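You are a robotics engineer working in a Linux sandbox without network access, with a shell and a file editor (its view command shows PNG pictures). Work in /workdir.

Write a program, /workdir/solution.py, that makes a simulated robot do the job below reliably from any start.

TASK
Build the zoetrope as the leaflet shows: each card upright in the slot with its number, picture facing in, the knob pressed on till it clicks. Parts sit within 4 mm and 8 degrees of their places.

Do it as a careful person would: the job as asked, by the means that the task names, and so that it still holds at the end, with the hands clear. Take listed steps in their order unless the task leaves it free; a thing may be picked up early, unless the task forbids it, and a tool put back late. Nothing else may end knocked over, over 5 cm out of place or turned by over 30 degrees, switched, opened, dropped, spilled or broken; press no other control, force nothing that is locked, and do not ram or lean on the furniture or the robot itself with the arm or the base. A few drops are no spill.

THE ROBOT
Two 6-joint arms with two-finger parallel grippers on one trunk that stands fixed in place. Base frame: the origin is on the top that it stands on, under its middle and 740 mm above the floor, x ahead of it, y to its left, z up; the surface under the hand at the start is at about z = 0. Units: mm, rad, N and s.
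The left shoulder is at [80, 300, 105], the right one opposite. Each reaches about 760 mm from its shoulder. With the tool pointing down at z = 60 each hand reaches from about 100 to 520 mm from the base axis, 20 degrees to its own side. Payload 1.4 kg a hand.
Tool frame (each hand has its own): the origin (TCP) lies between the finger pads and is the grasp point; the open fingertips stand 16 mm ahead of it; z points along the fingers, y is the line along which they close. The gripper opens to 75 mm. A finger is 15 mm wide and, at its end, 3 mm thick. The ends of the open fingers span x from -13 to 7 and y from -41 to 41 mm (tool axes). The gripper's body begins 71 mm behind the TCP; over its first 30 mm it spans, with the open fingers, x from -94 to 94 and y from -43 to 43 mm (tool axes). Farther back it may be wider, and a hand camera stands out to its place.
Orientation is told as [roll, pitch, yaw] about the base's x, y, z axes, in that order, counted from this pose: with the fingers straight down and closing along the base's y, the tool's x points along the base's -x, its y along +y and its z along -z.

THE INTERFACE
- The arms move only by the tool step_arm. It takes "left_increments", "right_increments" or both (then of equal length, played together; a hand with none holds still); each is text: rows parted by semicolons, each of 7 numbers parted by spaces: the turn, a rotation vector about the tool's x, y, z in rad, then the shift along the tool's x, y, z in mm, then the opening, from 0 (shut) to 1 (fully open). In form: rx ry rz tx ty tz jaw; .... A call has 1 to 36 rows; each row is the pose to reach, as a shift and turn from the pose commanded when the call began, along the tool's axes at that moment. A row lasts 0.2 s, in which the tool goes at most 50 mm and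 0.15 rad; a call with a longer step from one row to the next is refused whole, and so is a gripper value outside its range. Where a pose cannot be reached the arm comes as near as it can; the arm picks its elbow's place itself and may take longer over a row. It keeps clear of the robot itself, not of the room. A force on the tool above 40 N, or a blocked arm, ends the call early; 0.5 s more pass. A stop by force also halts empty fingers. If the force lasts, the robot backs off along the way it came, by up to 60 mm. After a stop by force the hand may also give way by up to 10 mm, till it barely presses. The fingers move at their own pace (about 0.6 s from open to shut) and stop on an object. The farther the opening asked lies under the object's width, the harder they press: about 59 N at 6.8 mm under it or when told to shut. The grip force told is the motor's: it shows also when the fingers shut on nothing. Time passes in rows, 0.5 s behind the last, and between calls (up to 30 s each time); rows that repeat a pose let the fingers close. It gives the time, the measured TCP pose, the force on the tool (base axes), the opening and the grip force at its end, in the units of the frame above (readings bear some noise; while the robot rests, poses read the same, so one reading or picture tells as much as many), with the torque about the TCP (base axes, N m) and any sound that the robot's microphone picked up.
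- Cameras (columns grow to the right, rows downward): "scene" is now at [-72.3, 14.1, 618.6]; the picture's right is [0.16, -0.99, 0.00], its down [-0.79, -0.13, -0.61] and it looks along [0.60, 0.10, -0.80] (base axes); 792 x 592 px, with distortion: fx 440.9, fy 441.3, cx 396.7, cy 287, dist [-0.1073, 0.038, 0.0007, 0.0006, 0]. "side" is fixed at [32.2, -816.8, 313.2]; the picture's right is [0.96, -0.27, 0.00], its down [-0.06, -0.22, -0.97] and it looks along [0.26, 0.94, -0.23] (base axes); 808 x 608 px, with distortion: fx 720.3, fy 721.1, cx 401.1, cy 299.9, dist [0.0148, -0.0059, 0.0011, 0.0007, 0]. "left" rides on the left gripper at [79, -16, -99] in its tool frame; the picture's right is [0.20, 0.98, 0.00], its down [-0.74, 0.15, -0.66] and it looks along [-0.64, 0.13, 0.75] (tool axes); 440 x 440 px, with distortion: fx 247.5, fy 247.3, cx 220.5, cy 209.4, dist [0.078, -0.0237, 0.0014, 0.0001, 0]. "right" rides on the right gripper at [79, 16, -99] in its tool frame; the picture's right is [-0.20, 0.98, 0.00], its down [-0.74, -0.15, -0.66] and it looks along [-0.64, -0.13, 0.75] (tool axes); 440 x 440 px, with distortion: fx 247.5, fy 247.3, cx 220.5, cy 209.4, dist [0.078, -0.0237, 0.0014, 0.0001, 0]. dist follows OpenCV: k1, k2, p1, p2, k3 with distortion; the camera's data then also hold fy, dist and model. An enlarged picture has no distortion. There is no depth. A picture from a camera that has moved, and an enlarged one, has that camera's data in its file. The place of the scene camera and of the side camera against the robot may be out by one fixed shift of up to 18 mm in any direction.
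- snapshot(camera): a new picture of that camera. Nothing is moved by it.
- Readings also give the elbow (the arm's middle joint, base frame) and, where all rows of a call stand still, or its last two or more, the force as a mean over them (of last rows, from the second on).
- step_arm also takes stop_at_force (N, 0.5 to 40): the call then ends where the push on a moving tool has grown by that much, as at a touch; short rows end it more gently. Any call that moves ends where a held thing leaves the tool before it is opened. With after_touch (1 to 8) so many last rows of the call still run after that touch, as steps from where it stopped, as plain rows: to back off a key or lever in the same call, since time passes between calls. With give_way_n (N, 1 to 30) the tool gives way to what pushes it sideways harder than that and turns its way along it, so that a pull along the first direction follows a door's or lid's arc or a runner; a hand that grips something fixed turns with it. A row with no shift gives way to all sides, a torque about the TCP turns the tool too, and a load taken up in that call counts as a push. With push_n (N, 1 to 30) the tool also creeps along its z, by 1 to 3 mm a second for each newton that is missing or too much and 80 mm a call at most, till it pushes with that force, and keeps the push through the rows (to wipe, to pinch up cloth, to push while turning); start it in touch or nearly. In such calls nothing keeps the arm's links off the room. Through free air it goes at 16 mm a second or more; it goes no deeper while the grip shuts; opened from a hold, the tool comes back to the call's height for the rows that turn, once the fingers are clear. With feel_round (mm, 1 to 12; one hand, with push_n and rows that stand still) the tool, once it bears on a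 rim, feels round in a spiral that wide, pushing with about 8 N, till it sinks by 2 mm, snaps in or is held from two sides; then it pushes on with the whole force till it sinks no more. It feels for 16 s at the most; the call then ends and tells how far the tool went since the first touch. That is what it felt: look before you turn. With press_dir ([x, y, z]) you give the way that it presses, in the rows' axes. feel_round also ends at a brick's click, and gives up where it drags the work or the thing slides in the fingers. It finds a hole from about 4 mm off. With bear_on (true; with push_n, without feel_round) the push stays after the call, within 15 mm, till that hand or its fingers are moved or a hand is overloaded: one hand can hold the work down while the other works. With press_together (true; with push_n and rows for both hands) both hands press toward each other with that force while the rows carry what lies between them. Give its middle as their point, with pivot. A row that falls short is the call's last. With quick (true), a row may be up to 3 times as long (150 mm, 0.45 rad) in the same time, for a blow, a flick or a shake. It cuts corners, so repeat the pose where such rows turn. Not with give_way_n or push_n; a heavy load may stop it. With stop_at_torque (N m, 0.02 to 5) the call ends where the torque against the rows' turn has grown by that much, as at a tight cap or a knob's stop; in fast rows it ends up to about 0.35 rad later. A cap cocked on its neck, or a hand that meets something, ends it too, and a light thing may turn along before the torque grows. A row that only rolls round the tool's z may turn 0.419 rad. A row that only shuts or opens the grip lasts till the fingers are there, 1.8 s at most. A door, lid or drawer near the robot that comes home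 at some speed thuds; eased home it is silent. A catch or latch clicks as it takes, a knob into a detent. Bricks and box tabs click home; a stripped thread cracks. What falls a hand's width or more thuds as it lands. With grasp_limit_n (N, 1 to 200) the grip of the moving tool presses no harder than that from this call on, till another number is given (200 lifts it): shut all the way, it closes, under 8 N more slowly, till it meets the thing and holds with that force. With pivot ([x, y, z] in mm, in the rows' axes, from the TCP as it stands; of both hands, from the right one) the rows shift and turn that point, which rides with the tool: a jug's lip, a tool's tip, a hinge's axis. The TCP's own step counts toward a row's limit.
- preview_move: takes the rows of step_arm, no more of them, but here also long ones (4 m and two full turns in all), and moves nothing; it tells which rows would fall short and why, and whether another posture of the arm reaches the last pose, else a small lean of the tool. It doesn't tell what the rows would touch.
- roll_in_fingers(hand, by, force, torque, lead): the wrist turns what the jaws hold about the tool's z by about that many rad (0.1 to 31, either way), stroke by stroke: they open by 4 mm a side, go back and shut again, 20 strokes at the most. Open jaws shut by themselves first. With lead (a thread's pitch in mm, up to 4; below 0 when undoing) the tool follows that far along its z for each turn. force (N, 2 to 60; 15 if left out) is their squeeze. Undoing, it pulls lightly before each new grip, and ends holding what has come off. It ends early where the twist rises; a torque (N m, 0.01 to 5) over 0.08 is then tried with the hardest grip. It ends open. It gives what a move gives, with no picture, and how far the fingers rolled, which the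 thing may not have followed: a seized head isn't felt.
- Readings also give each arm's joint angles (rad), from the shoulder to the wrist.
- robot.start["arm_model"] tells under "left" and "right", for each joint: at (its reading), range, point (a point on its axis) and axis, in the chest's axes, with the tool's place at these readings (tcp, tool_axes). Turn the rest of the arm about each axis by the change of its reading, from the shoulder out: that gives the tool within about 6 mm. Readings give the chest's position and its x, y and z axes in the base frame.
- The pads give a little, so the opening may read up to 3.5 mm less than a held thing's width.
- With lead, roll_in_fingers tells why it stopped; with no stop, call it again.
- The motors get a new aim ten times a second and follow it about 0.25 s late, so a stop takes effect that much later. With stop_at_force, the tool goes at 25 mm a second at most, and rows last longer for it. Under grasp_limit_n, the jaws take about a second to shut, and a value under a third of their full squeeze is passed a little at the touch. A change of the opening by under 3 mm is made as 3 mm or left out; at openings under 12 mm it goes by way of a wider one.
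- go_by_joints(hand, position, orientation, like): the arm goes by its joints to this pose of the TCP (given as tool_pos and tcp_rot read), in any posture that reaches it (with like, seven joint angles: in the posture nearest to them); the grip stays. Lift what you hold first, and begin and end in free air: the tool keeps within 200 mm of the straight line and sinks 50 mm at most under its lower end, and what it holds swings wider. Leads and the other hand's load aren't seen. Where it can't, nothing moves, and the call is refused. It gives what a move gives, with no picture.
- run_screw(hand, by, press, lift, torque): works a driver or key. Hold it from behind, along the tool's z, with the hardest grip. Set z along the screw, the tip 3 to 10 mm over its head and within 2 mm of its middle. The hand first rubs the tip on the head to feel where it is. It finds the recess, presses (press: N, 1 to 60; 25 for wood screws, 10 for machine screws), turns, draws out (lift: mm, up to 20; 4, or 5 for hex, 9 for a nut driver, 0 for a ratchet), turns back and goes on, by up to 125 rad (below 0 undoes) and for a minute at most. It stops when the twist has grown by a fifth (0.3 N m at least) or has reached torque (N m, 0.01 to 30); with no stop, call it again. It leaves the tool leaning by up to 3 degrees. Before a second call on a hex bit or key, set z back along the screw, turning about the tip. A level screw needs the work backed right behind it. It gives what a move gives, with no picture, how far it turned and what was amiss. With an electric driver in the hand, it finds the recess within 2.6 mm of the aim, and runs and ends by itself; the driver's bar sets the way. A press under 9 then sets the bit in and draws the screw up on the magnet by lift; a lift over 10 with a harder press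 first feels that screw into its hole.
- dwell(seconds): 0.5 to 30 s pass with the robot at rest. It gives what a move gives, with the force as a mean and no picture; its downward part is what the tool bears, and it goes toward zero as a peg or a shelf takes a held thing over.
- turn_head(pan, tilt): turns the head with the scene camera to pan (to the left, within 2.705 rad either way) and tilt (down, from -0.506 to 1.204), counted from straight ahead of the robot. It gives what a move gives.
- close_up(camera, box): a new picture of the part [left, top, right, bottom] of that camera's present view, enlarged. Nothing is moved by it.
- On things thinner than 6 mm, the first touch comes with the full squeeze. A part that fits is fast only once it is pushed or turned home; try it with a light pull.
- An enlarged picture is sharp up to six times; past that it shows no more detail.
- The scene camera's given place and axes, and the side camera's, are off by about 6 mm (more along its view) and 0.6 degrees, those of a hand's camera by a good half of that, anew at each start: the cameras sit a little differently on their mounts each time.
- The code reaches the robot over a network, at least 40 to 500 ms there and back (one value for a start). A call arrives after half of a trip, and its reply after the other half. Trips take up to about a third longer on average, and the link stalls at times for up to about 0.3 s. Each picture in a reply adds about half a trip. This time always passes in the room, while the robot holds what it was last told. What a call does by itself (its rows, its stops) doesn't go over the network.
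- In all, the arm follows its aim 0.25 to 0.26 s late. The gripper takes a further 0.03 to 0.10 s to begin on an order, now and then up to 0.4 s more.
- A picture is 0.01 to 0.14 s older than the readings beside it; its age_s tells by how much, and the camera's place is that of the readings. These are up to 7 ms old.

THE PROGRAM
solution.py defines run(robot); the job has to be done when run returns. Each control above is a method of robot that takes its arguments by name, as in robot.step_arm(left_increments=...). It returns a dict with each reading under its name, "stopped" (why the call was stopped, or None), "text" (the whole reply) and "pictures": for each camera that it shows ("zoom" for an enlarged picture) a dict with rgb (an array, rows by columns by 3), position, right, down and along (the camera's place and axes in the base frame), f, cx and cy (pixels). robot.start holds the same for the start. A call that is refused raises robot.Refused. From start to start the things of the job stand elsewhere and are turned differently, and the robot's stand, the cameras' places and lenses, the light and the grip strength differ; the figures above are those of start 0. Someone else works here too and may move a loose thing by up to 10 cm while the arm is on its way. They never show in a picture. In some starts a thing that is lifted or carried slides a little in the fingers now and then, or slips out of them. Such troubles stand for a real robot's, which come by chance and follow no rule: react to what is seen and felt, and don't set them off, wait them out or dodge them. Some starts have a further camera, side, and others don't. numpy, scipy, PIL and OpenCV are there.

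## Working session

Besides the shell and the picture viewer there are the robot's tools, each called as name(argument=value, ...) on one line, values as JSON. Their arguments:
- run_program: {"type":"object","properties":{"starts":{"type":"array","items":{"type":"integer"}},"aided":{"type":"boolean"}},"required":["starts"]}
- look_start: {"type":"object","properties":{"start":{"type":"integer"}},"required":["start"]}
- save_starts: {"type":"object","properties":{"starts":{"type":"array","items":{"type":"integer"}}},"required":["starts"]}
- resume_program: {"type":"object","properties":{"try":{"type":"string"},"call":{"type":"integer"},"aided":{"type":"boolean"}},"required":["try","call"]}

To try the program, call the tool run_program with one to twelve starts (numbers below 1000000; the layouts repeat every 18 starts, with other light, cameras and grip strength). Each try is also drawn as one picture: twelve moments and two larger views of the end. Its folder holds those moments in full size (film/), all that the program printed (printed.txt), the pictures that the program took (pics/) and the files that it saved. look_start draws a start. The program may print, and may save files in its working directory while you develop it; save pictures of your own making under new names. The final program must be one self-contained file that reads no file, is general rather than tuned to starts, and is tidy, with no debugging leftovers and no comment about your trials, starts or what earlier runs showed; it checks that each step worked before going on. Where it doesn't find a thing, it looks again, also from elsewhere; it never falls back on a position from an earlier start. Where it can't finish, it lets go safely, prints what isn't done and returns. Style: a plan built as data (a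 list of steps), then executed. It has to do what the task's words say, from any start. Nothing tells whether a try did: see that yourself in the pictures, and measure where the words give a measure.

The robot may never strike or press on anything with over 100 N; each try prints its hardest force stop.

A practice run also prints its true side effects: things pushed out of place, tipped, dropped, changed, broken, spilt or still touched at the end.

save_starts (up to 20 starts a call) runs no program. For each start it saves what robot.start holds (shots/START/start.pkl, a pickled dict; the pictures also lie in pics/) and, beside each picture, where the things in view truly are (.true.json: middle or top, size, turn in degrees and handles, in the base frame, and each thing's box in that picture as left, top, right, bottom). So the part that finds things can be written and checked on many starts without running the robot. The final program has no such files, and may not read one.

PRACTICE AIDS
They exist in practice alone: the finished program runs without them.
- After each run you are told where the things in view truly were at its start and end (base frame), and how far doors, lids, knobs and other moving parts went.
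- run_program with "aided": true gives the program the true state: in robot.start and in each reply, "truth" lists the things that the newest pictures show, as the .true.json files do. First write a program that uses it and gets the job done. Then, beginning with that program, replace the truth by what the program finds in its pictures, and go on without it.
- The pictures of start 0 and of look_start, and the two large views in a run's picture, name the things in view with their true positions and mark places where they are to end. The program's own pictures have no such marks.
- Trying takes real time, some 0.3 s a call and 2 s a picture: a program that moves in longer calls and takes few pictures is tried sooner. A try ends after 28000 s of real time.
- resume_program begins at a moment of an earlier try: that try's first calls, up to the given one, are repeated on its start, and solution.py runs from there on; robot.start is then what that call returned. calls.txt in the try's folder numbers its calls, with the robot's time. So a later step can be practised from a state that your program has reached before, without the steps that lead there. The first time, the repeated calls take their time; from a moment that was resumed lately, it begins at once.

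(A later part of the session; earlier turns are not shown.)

```bash
cd /workdir && cat src/g_eyes.py
```

```text
# ---------------------------------------------------------------- keeping known things in sight

LEAST_FIT = 0.36


class Eyes(Rig):
    """Takes pictures and corrects the belief by the outlines that they show."""

    def picture(self, camera, X=None, margin=0.0):
        """A new view, enlarged to hold the points X with a margin (mm) where that pays."""
        K, dist, size = self.lenses[camera]
        if X is not None:
            Y = apply(inv(self.at(camera + " camera")), X)
            depth = np.maximum(Y[:, 2:], 30)
            xy = np.clip(np.vstack([(Y[:, :2] + s * margin) / depth for s in (-1, 1)]), -1.1, 1.1)
            uv = cv2.projectPoints(np.insert(xy, 2, 1, axis=1), np.zeros(3), np.zeros(3), K, dist)[0][:, 0].clip(0, size)
            half = size * max(1 / 6, (np.ptp(uv, axis=0) / size).max()) / 2
            if half[0] < 0.45 * size[0]:
                middle = np.clip((uv.min(0) + uv.max(0)) / 2, half, size - half)
                box = [int(v) for v in (*(middle - half), *(middle + half))]
                return View(self.robot.close_up(camera=camera, box=box)["pictures"]["zoom"], camera)
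        return View(self.robot.snapshot(camera=camera)["pictures"][camera], camera)

    def screens(self, camera, name=None):
        """All that may hide a thing from a camera, or be mirrored in a glossy card, as (frame in the camera's, shape, margin)."""
        mirrored = (HOLDER, PARTS["disc"].shape) if name in CARDS and name in self.belief.shape and tilt(self.at(name)) < 0.6 else ()
        screens = [(T, body, 6.0 if body in mirrored else 1.0) for T, body in self.things((name, "board"))]
        for side in SIDES:
            hand, *rest = self.arm_bodies(side)
            screens += [(*hand, 1.0 if side in (camera, self.belief.parent.get(name)) else 4.0)] * (name != side)
            screens += [(*body, 4.0) for body in rest[2 * (side == camera):]]
        eye = inv(self.at(camera + " camera"))
        return [(eye @ T, body, grow) for T, body, grow in screens]

    def visibility(self, camera, name, shape):
        """A function that tells which points of a thing, at a pose in the camera's frame, nothing else hides."""
        screens = self.screens(camera, name)
        middles = np.array([apply(T, body.middle) for T, body, _ in screens])
        radii = np.array([body.radius + grow + shape.radius for _, body, grow in screens])

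        def visible(M, P):
            aim, seen = apply(M, shape.middle), np.ones(len(P), bool)
            apart = np.linalg.norm(middles - np.clip(middles @ aim / (aim @ aim), 0, 1)[:, None] * aim, axis=1)
            for T, body, grow in (screens[k] for k in np.flatnonzero(apart < radii)):
                X, eye = apply(inv(T) @ M, P), inv(T)[:3, 3]
                for solid in body.solids:
                    seen &= ~solid.hides(X, eye, grow)
            return seen
        return visible

    def in_view(self, view, name):
        """The share of a thing that a view should show."""
        M, shape = self.belief.between(view.camera + " camera", name)[0], self.belief.shape[name]
        return (view.shows(view.pixels(apply(M, shape.cloud))) & self.visibility(view.camera, name, shape)(M, shape.cloud)).mean()

    def facing(self, camera, name):
        """How squarely a camera sees a card's front or back, 0 to 1."""
        return abs(unit(self.belief.between(name, camera + " camera")[0][:3, 3] - PARTS[name].shape.middle)[0])

    def match(self, view, name, shape, guesses=(np.eye(4),), slack=0):
        """The best match of a thing's outline from some guessed moves of it, with that guess and the match's noise."""
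        M, J = self.belief.between(view.camera + " camera", name)
        visible, options = self.visibility(view.camera, name, shape), []

        def outline(pose):
            edges = shape.outline(inv(pose)[:3, 3])
            seen = visible(pose, edges[0])
            return [column[seen] for column in edges]

        for guess in guesses:
            eye, size = inv(M @ guess)[:3, 3], min(shape.radius, 80)
            far, A, rates = math.dist(eye, shape.middle), adjoint(pointing(shape.middle, eye)), adjoint(inv(guess)) @ J
            noise = A @ doubt_of(0.002 + 0.12 / size, (0.08 + far / 4000, 0.08 + far / 4000, 0.2 + 0.14 * far / size)) @ A.T
            found = search_outline(view, M @ guess, rates @ self.belief.P @ rates.T, noise + slack, outline)
            if found:
                options.append((found, guess, noise))
        return max(options, key=lambda option: option[0].merit, default=(None, None, None))

    def adopt(self, view, name, found, guess, noise, slack=0):
        self.belief.shift(name, guess, slack)
        self.belief.learn(self.belief.between(view.camera + " camera", name)[1], found.information, found.pull, noise)
        if name in PARTS and self.belief.parent[name] in ("board", "disc"):
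            self.keep_above_ground(name)

    def keep_above_ground(self, name):
        """Corrects a belief by which a part reaches into what it lies on."""
        cloud, T = PARTS[name].shape.cloud, self.at(name)
        depth = self.floor(apply(T, cloud), -6) - apply(T, cloud)[:, 2]
        if self.belief.parent[name] == "disc":
            x, y, z = apply(self.belief.place[name], cloud).T
            depth = np.where((np.abs(np.hypot(x, y) - NUMBER_RADIUS) < 5) & (z > 0), DISC_TOP - z, depth)
        if depth.max() > 1:
            rate = np.concatenate([np.cross(cloud[depth.argmax()], T[2, :3]), T[2, :3]])
            self.belief.learn(self.belief.between(self.belief.parent[name], name)[1], 4 * np.outer(rate, rate), 4 * rate * depth.max(), 0)

    def slippage(self, name):
        """The doubt that a slide between the pads leaves about a held part."""
        A = adjoint(inv(self.belief.place[name]) @ frame(None, PAD))
        return A @ doubt_of((0.02, 0.07, 0.02), (4, 0.4, 4)) @ A.T

    def leeway(self, name):
        """How a part may have moved unnoticed: some guesses, and the doubt about each."""
        parent = self.belief.parent[name]
        if parent in SIDES:
            pads = inv(self.belief.place[name]) @ frame(None, PAD)
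            return [pads @ frame(rot(EY * turn)) @ inv(pads) for turn in (0, -0.15, 0.15, -0.33, 0.33)], 1.5 * self.slippage(name)
        if parent == "stand":
            return [frame()], doubt_of((0.02, 0.02, 0.03), (0.5, 0.5, 8))
        if parent == "disc":
            return [frame(rot(EX * turn)) for turn in (0, -0.2, 0.2)], doubt_of(0.06, (1, 2, 5))
        return [frame()], doubt_of(0.05, (8, 8, 2))

    def sight(self, view, name, least=LEAST_FIT, may_have_moved=True):
        """Corrects the belief by a thing's outline in a view. Gives how well that fits (0..1), and 0 if it isn't there."""
        shape = hand_shape(self.arms[name].width) if name in SIDES else self.belief.shape[name]
        found, guess, noise = self.match(view, name, shape)
        slack, others, contrast = 0, [], 0.75 if shape.pattern else 1.0
        if found and shape.pattern:
            turn, fit = pattern_turn(view, found.M, shape.pattern, self.visibility(view.camera, name, shape))
            turn = wrap(turn, PARTS[name].period)
            if fit > 0.5 and abs(turn) > 0.025:
                others.append(([spun(turn + found.step[2])], doubt_of((0, 0, 0.03), 0), 0.0))
        if name in CARDS:
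            telling = not found or self.facing(view.camera, name) > 0.2
        else:
            telling = self.belief.parent[name] not in SIDES.keys() - {view.camera}
        fits = found and found.score > 0.7 * contrast and found.surprise < 14
        if name in PARTS and name != "stand" and may_have_moved and telling and not fits:
            others.append((*self.leeway(name), 0.1))
        for guesses, doubt, lead in others:
            second, *rest = self.match(view, name, shape, guesses, doubt)
            plain = second and second.count > (70 if name in CARDS else 40) and second.closure > 0.45
            if plain and second.merit - lead > max(0.4, found.merit if found else 0):
                found, (guess, noise), slack = second, rest, doubt
        if not found:
            return 0.0
        far_off = np.clip(0.012 * (norm(found.step[3:]) - 6), 0, 0.24)
        if found.score - 0.008 * max(found.surprise - 14, 0) < max(least, LEAST_FIT + far_off) * contrast:
            return 0.0
        self.adopt(view, name, found, guess, noise, slack)
        return found.score

    def sight_again(self, view, name, side):
        """As `sight`, for a thing that didn't show, allowing that an arm is much farther off than was thought."""
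        belief = self.belief
        before = deepcopy((belief.P, belief.place, belief.offsets))
        belief.loosen(side + " wrist", doubt_of(0.01, 10))
        found, *rest = self.match(view, name, belief.shape[name])
        if found:
            self.adopt(view, name, found, *rest)
            found = self.match(view, name, belief.shape[name])[0]       # now that the fingers hide what they truly do
        if found and found.count > 40 and min(found.merit, found.closure) > 0.58:
            return found.score
        belief.P, belief.place, belief.offsets = before
        return 0.0

    def view_of(self, camera, *names, frame_by=None):
        X = points_of((self.at(name), self.belief.shape[name]) for name in names) if frame_by is None else frame_by
        return self.picture(camera, X, 8 + 3 * max(self.belief.deviation(camera + " camera", name) for name in names))

    def look(self, camera, *names, frame_by=None):
        """Takes one picture of some things and gives the names of those that it shows."""
        view = self.view_of(camera, *names, frame_by=frame_by)
        return [name for name in names if self.sight(view, name)]

    def take_bearings(self, camera):
        """A wide view, in which the camera has checked its own place by known things."""
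        view = self.picture(camera)
        marks = [name for name in ("ring", "disc", *CARDS) if camera in SIDES and name in self.belief.shape and not self.holder(name)]
        marks = ["stand", "board"] + [name for name in marks if self.in_view(view, name) > 0.6][:4]
        for name in sorted(marks, key=lambda name: self.belief.parent.get(name) != "stand"):
            if name in self.belief.shape:
                self.sight(view, name, 0.6)
        return view
```

```bash
cd /workdir && cat src/g_find.py
```

```text
# ---------------------------------------------------------------- finding things

CELL = 2.5
TABLE = np.stack(np.meshgrid(np.arange(-20, 700, CELL), np.arange(-800, 800, CELL), 0.0, indexing="ij"), -1)[:, :, 0]


def likeness(tones, colour):
    low, high = np.transpose(colour)
    return np.clip(np.minimum(tones - low, high - tones) / 0.1 + 0.5, 0, 1).prod(-1)


def nearness(X, point):
    return 1 / (1 + dots(X - point, X - point) / 250 ** 2)


def mark_of(name):
    """The middle of a part's coloured patch."""
    return EZ * 14 if name in ("stand", *CARDS) else PARTS[name].shape.middle


def other_way_up(name):
    return frame(rot(EX * math.pi), EZ * PARTS[name].height)


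def attitudes(name, fallen):
    """Groups of ways in which a part may lie, each with its doubt (rad). Of two that fit alike, the earlier one counts."""
    around = [rot(EZ * k * math.pi / 6) for k in range(12)]
    if name in CARDS:
        upright = around if fallen else [around[0], around[1], around[-1]], (0.01, 0.03, 0.2)
        flat = [rot(EY * s * math.pi / 2) for s in (-1, 1)]
        leaning = [rot(axis * angle) @ R for axis in (EX, EY) for angle in (-1.05, -0.5, 0.5, 1.05, math.pi / 2) for R in flat]
        down = [([turn @ R for turn in around[:6] for R in group], doubt) for group, doubt in ((flat, (0.2, 0.1, 0.1)), (leaning, 0.2))]
        return [upright] + down * fallen
    if PARTS[name].patch > 50:
        return [([np.eye(3)], (0.003, 0.003, 0.02))] + [([np.eye(3)], (0.12, 0.12, 0.02))] * (name != "stand")
    aslant = [turn @ rot(EY * 0.5) for turn in around[::2]]
    lying = [turn @ rot(EY * (math.pi / 2 if PARTS[name].reversible else 1.25)) for turn in around]
    return [([rot(EX * math.pi)], 0.015)] * (not PARTS[name].reversible) + [([np.eye(3)], 0.015), (aslant + lying, (0.22, 0.22, 0.01))]


def read_card(view, M):
    """The name of the card whose outline is at M, by its number (None if that isn't plain), and its pose with top and front put right."""
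    readings = [(0.7, None, M)]
    for pose in (M @ flip @ spun(turn) for flip in (frame(), other_way_up(CARDS[0])) for turn in (0, math.pi)):
        s = 1 if inv(pose)[0, 3] > 0 else -1
        y, z = np.meshgrid(np.arange(-14.5, 14.6, 0.33), np.arange(-9.3 - s, 9.4 + s, 0.33))
        X = np.stack([0 * y + 1.5 * s, s * y, z + card_number(1, s)[1]], -1)
        face = sample(view.blurred(0.8), view.pixels(apply(pose, X))).mean(-1)
        inks = (inked(card_number(n, s)[0], np.stack([y, z], -1)[4:-4, 4:-4]) for n in NUMBERS)
        fits = [float(cv2.matchTemplate(s * face, ink, cv2.TM_CCOEFF_NORMED).max()) for ink in inks]
        if max(fits) > sorted(fits)[-2] + 0.04:
            readings.append((max(fits), CARDS[np.argmax(fits)], pose))
    return max(readings, key=lambda reading: reading[0])[1:]


@dataclass
class Find:
    score: float = 0.0
    name: str = None
    pose: np.ndarray = None
    view: View = None
    unread: bool = False        # a card's outline whose number can't be made out


class Finder(Eyes):
    """Finds things by their colour in a wide view, and then by their outline in an enlarged one."""

    def __init__(self, robot):
        super().__init__(robot)
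        self.last_seen, self.variation = {}, cycle((0, 0.13, -0.13))

    def viewpoints(self, sides, point, turns, dips, distances):
        """Hands and poses in which their cameras look at a point through the gap between the fingers."""
        poses = []
        for side, turn, dip, far in product(sides, turns, dips, distances):
            R = tool_axes(bearing(point - FOOT[side]) + turn, math.pi / 2 - dip - 0.8)
            sight = unit((-math.sin(0.8), 0.115 * SIDES[side], math.cos(0.8)))
            poses.append((side, frame(R, point - R @ (far * sight + self.belief.place[side + " camera"][:3, 3]))))
        return poses

    def face(self, pan, dip=0.95):
        if math.dist((pan, dip), self.reply["head pan, tilt"]) > 0.2:
            self.read(self.robot.turn_head(pan=pan, tilt=dip))
            self.belief.place["head"] = camera_frame(self.robot.snapshot(camera="scene")["pictures"]["scene"])
            self.belief.loosen("scene camera", doubt_of(0.012, 3))

    def chart(self, camera):
        """A wide view, its colours against the table's, and the mask of what nothing known covers."""
        view = self.take_bearings(camera)
        masks = np.ones((2, *view.rgb.shape[:2]), np.uint8)
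        flat = [PEG] + [PARTS[name].shape for name in ("disc", "ring") if self.last_seen.keys() - {"disc", "ring"}]
        for T, shape, _ in self.screens(camera):
            for Y in (apply(T, solid.corners) for solid in shape.solids):
                if Y[:, 2].max() > 20 and shape not in flat:
                    cv2.fillConvexPoly(masks[int(shape is HOLDER)], cv2.convexHull(view.pixels(Y[Y[:, 2] > 20]).astype(np.int32)), 0)
        free, off_holders = (cv2.erode(mask * (view.rgb.max(-1) > 0), np.ones((3, 3))) for mask in masks)
        logs = np.log(view.blurred(0.8) + 4) @ np.array([[0, 1, 0], [1, -1, 1], [0, 0, -1]], np.float32)
        X = TABLE[8:-60:4, 140:-140:4]
        uv = view.pixels(apply(inv(self.at(camera + " camera")), X))
        tones = sample(logs, uv) - BOARD_TONE * (self.floor(X) > self.floor(TABLE[0, 0]))[..., None]
        bare = view.shows(uv) & (sample(free, uv) > 0)
        tones = logs - np.median(tones[bare] if bare.any() else logs.reshape(-1, 3), 0).astype(np.float32)
        return view, tones, free * (off_holders | (likeness(tones, BLUISH) > 0.9))

    def vantages(self):
        """Poses in which a hand's camera overlooks the table, each with how well it sees the table's points."""
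        cloud, X = self.obstacles(), TABLE[::8, ::8]
        for side, heading, roll in product(SIDES, np.linspace(-1.2, 1.2, 7) + next(self.variation), (0, -1.7, 1.7)):
            K, _, size = self.lenses[side]
            for reach, lean in ((200, 0.2), (330, 0.5), (400, 0.3)):
                T = frame(tool_axes(heading, lean) @ rot(EZ * roll), FOOT[side] + rot(EZ * heading) @ (reach, 0, 80))
                q = self.belief.joints_for(side, T)
                if joint_margin(q) > 0.05 and self.room(side, q, cloud, FULL_OPENING) > 30:
                    Y = apply(inv(T @ self.belief.place[side + " camera"]), X)
                    uv = (Y @ K.T)[..., :2] / np.maximum(Y[..., 2:], 1e-3) / size
                    yield side, T, ((uv > 0.1) & (uv < (0.9, 0.4))).all(-1) / (1 + (dots(Y, Y) / 450 ** 2) ** 2)

    def charts(self, near):
        """Charts from ever other places: a hand that is near, the head, the head with the arms aside, the hands, the head turned."""
        for side in self.empty_hands():
            if math.dist(self.at(side)[:3, 3], near) < 200 and self.last_seen:
                yield self.chart(side)
        yield self.chart("scene")
        for side in SIDES:
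            self.park(side)
        self.face(bearing(near))
        view, _, free = chart = self.chart("scene")
        yield chart
        X, vantages = TABLE[::8, ::8], list(self.vantages())
        uv = view.pixels(apply(inv(self.at("scene camera")), X))
        wanted = nearness(X, near) ** 2 * (1 - 0.85 * view.shows(uv) * sample(free, uv))
        for _ in range(7 if vantages else 0):
            side, T, seen = max(vantages, key=lambda vantage: (vantage[2] * wanted).sum())
            wanted *= 1 - 0.95 * seen
            with suppress(Trouble):
                self.travel(side, T, FULL_OPENING)
                yield self.chart(side)
        for side in SIDES:
            self.park(side)
            self.face(0.7 * SIDES[side])
            yield self.chart("scene")

    def expected(self, name):
        """Where to begin looking for a thing."""
        if "board" not in self.belief.shape:
            return EX * 350
        return self.last_seen.get(name, apply(self.at("board"), (0, -250, 0) if name in CARDS else (-100, 150, 0)))

    def spots(self, chart, name, count):
        """The place where a thing was last seen, and those where a chart shows patches of its colour and size, best first."""
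        (view, tones, free), part = chart, PARTS[name]
        like = likeness(tones, part.colour)
        if name == "washer":
            like *= np.clip(cv2.morphologyEx(tones[..., 0] - tones[..., 2], cv2.MORPH_TOPHAT, np.ones((19, 19))) / 0.2, 0, 1)
        if name in CARDS and name in self.last_seen:
            like = np.maximum(like, likeness(tones, BLACKISH))
        eye = self.at(view.camera + " camera")
        X = TABLE + EZ * (self.floor(TABLE[0, 0]) + 18)
        uv = view.pixels(apply(inv(eye), X))
        like = sample((like * free).astype(np.float32), uv) * view.shows(uv)
        inner, outer = (2 * round(width / CELL / 2) + 1 for width in (part.patch, part.patch + 50))
        within = cv2.blur(like, (inner, inner))
        about = (cv2.blur(like, (outer, outer)) * outer ** 2 - within * inner ** 2) / (outer ** 2 - inner ** 2)
        worth = cv2.GaussianBlur(within - 1.3 * about, (0, 0), inner / 6)
        worth *= 0.5 + 0.5 * nearness(X, self.expected(name))
        last = np.append(self.expected(name)[:2], X[0, 0, 2])[None]
        places = list(last[view.shows(view.pixels(apply(inv(eye), last))) & (name in self.last_seen)])
        while len(places) < count and worth.max() > 0.04:
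            row, column = np.unravel_index(worth.argmax(), worth.shape)
            places.append(X[row, column])
            cv2.circle(worth, (int(column), int(row)), inner // 2 + 8, 0, -1)
        return places

    def ground(self, point, margin=0.0):
        """The height of what a fallen part would lie on."""
        if self.belief.parent.get("disc") == "stand" and math.dist(point[:2], self.at("disc")[:2, 3]) < 74 + margin:
            return self.at("disc")[2, 3] + DISC_TOP
        return self.floor(point, margin)

    def lay(self, name, R, spot, eye):
        """The pose of a part that lies in a given attitude on the line of sight through a spot."""
        X = (PARTS[name].shape.cloud - mark_of(name)) @ R.T
        low = X[:, 2].min()
        for level in (self.ground(spot, 1000), self.floor(spot, 1000), self.floor(spot, -1000)):
            spot = eye + (spot - eye) * (level - low - eye[2]) / (spot - eye)[2]
            if self.ground(spot + X[X[:, 2] < low + 1].mean(0)) >= level:
                break
        return frame(R, spot - R @ mark_of(name))

    def examine(self, camera, spot, *names):
        """Tries to find a thing (or one of some cards) at a spot in an enlarged view."""
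        name, belief, eye = names[0], self.belief, self.at(camera + " camera")
        part, fallen, shape = PARTS[name], name in self.last_seen, ANY_CARD if name in CARDS else PARTS[name].shape
        view = self.picture(camera, apply(self.lay(name, np.eye(3), spot, eye[:3, 3]), shape.cloud), 35 + 25 * fallen)
        best, visible = Find(view=view), self.visibility(camera, name, shape)
        for group, turn in attitudes(name, fallen):
            if best.score > 0.8 and len(group) > 1:
                break
            poses = [self.lay(name, R, spot, eye[:3, 3]) for R in group]
            belief.put("candidate", camera + " camera", inv(eye) @ poses[0])
            doubt = doubt_of(turn, (4 + part.patch / 12 + 6 * (name in CARDS and fallen),) * 2 + (3 if len(group) < 4 else 6,))
            found, label, fit = self.match(view, "candidate", shape, [inv(poses[0]) @ T for T in poses], doubt)[0], name, 1.0
            for _ in range(2 if shape.pattern else 0):
                if found:
                    angle, fit = pattern_turn(view, found.M, shape.pattern, visible)
                    belief.put("candidate", camera + " camera", found.M @ spun(angle))
                    found = self.match(view, "candidate", shape, slack=doubt_of(turn, 2))[0]
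            if found and name in CARDS:
                label, found.M = read_card(view, found.M)
            score = min(found.merit, found.closure) if found and fit > 0.5 and found.count > 40 else 0.0
            if label in names and score > best.score + 0.05:
                best = Find(score, label, eye @ found.M, view)
            elif label is None and fallen and score > max(0.75, 3 * best.score) and found.count > 85:
                best = Find(score / 3, name, eye @ found.M, view, unread=True)
        return best

    def settle(self, find):
        """Enters a thing that was found into the belief."""
        name, T, view = find.name, find.pose, find.view
        shape, R, eye = PARTS[name].shape, T[:3, :3], self.at(view.camera + " camera")[:3, 3]
        askew = np.cross(R @ np.round(R[2] ** 5), EZ)
        level = np.abs(R[2]).max() > math.cos(0.06)
        laid = self.lay(name, rot(askew) @ R if level else R, apply(T, mark_of(name)), eye)
        middle = apply(laid, shape.middle)
        propped = name in self.last_seen and view.camera != "scene" and T[2, 3] > laid[2, 3] + 4
        sure = level and name != "washer" and not propped and self.ground(middle, 12) == self.floor(middle, -12)
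        lean, A = 0.01 + 0.02 * (name in CARDS) if level else 2 / shape.radius, adjoint(frame(laid[:3, :3].T))
        doubt = A @ doubt_of((lean, lean, 0.05), (5, 5, 0.3 if sure else 5)) @ A.T
        self.belief.put(name, "board", inv(self.at("board")) @ (T if propped else laid), doubt, shape)
        self.sight(view, name)
        if middle[2] > self.ground(middle) > self.floor(middle):
            self.belief.attach(name, "disc")

    def search(self, name, charts):
        for chart in charts:
            best = Find()
            for spot in self.spots(chart, name, 5):
                best = max(best, self.examine(chart[0].camera, spot, name), key=lambda find: find.score)
                if best.score > (0.45 if name in ("disc", *CARDS) else 0.72):
                    return best
            if best.unread:
                self.settle(best)
                with suppress(Trouble):
                    best = self.examine_closely(name)
                self.belief.shape.pop(name, None)
            if best.score > 0.55:
                return best
        raise Trouble(f"the {name} is nowhere to be seen")

    def go_to_see(self, name):
        """Takes an empty hand to where its camera has a good view of a part. Gives that hand."""
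        shape, pose, things = PARTS[name].shape, self.at(name), self.things((name, "board"))
        point, cloud = apply(pose, shape.middle), self.obstacles(["board"])

        def cost(side, T):
            eye = apply(T, self.belief.place[side + " camera"][:3, 3])
            hidden = [solid.hides(apply(inv(F) @ pose, shape.cloud), apply(inv(F), eye), 1.0) for F, body in things for solid in body.solids]
            facing = abs(unit(eye - point) @ pose[:3, 0]) if name in CARDS else 0.0
            return self.strain(side, T, FULL_OPENING, cloud) + 8 * np.any(hidden, 0).mean() - 6 * min(facing, 0.6) + math.dist(eye, point) / 100

        poses = self.viewpoints(self.empty_hands(), point, np.linspace(-1.8, 1.8, 7), (0.5, 0.7, 1.0, 1.3), (250, 310, 380))
        return self.travel_to_best(poses, cost)

    def examine_closely(self, name):
        """Looks afresh, and from close by, at the place where a part is thought to be."""
        side = self.go_to_see(name)
        del self.belief.shape[name]
        self.take_bearings(side)
        return self.examine(side, apply(self.at(name), PARTS[name].shape.middle), name)

    def look_closer(self, name):
        """Makes sure of how a fallen part lies. False if it isn't there after all."""
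        find, self.belief.shape[name] = self.examine_closely(name), PARTS[name].shape
        if self.sight(find.view, name, max(0.6, find.score - 0.08)):
            return True
        if find.score > 0.5:
            self.settle(find)
            self.look("scene", name)
        return find.score > 0.5

    def find(self, name, *first):
        """Looks for a loose part afresh, in the charts given and then from elsewhere."""
        charts, sure = chain(first, self.charts(self.expected(name))), False
        while not sure:
            self.belief.shape.pop(name, None)
            find = self.search(name, charts)
            self.settle(find)
            plain = name not in self.last_seen or bool(PARTS[name].shape.pattern)
            sure = plain or find.score > 0.75
            if not (plain or sure and tilt(self.at(name)) < 0.2):
                with suppress(Trouble):
                    sure |= self.look_closer(name)
        self.last_seen.pop(name, None)
        self.face(bearing(self.at("stand")[:3, 3]))

    def find_board(self):
        find, belief = self.search("stand", self.charts(self.expected("stand"))), self.belief
        T, view = find.pose, find.view
        belief.put("board", None, frame(None, (*T[:2, 3], BOARD_THICK)), doubt_of((0.002, 0.002, 0.06), (15, 15, 2)), BOARD)
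        belief.put("stand", "board", frame(), doubt_of(0.002, (3, 3, 0.2)), PARTS["stand"].shape)
        self.sight(view, "stand")
        self.face(bearing(T[:3, 3]))
        if "board" not in self.look("scene", "stand", "board"):
            raise Trouble("the board's edges don't show")
        self.find_leaflet()
        for k, place in enumerate(PEG_PLACES):
            belief.put(f"peg {k}", "board", frame(None, place), shape=PEG)

    def find_leaflet(self):
        """Finds the leaflet behind the board by its print, so that the arms keep clear of it."""
        view = self.picture("scene")
        y, z = np.meshgrid(np.arange(-450, 451, 2.0), np.arange(20, 220, 2.0))
        uv = view.pixels(apply(self.belief.between("scene camera", "board")[0], np.stack([175 + 0.56 * z, y, z - 10], -1)))
        texture = (np.abs(np.diff(sample(view.blurred(0.8), uv)[..., 1], axis=0)) * view.shows(uv)[1:]).mean(0)
        middle = y[0, np.convolve(texture, np.ones(200), "same").argmax()]
        self.belief.put("leaflet", "board", frame(None, EY * middle), shape=LEAFLET)

    def find_cards(self):
        """Finds the twelve cards and reads their numbers."""
        missing = list(CARDS)
        for name in CARDS:
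            self.belief.shape.pop(name, None)
            self.belief.shape.pop("holder of " + name, None)
        for chart in self.charts(self.expected(CARDS[0])):
            for spot in self.spots(chart, missing[0], len(missing) + 4):
                find = self.examine(chart[0].camera, spot, *missing)
                if find.score > 0.5:
                    self.settle(find)
                    self.belief.put("holder of " + find.name, "board", self.belief.place[find.name], shape=HOLDER)
                    missing.remove(find.name)
                if not missing:
                    return
        raise Trouble(f"{', '.join(missing)} nowhere to be seen")
```

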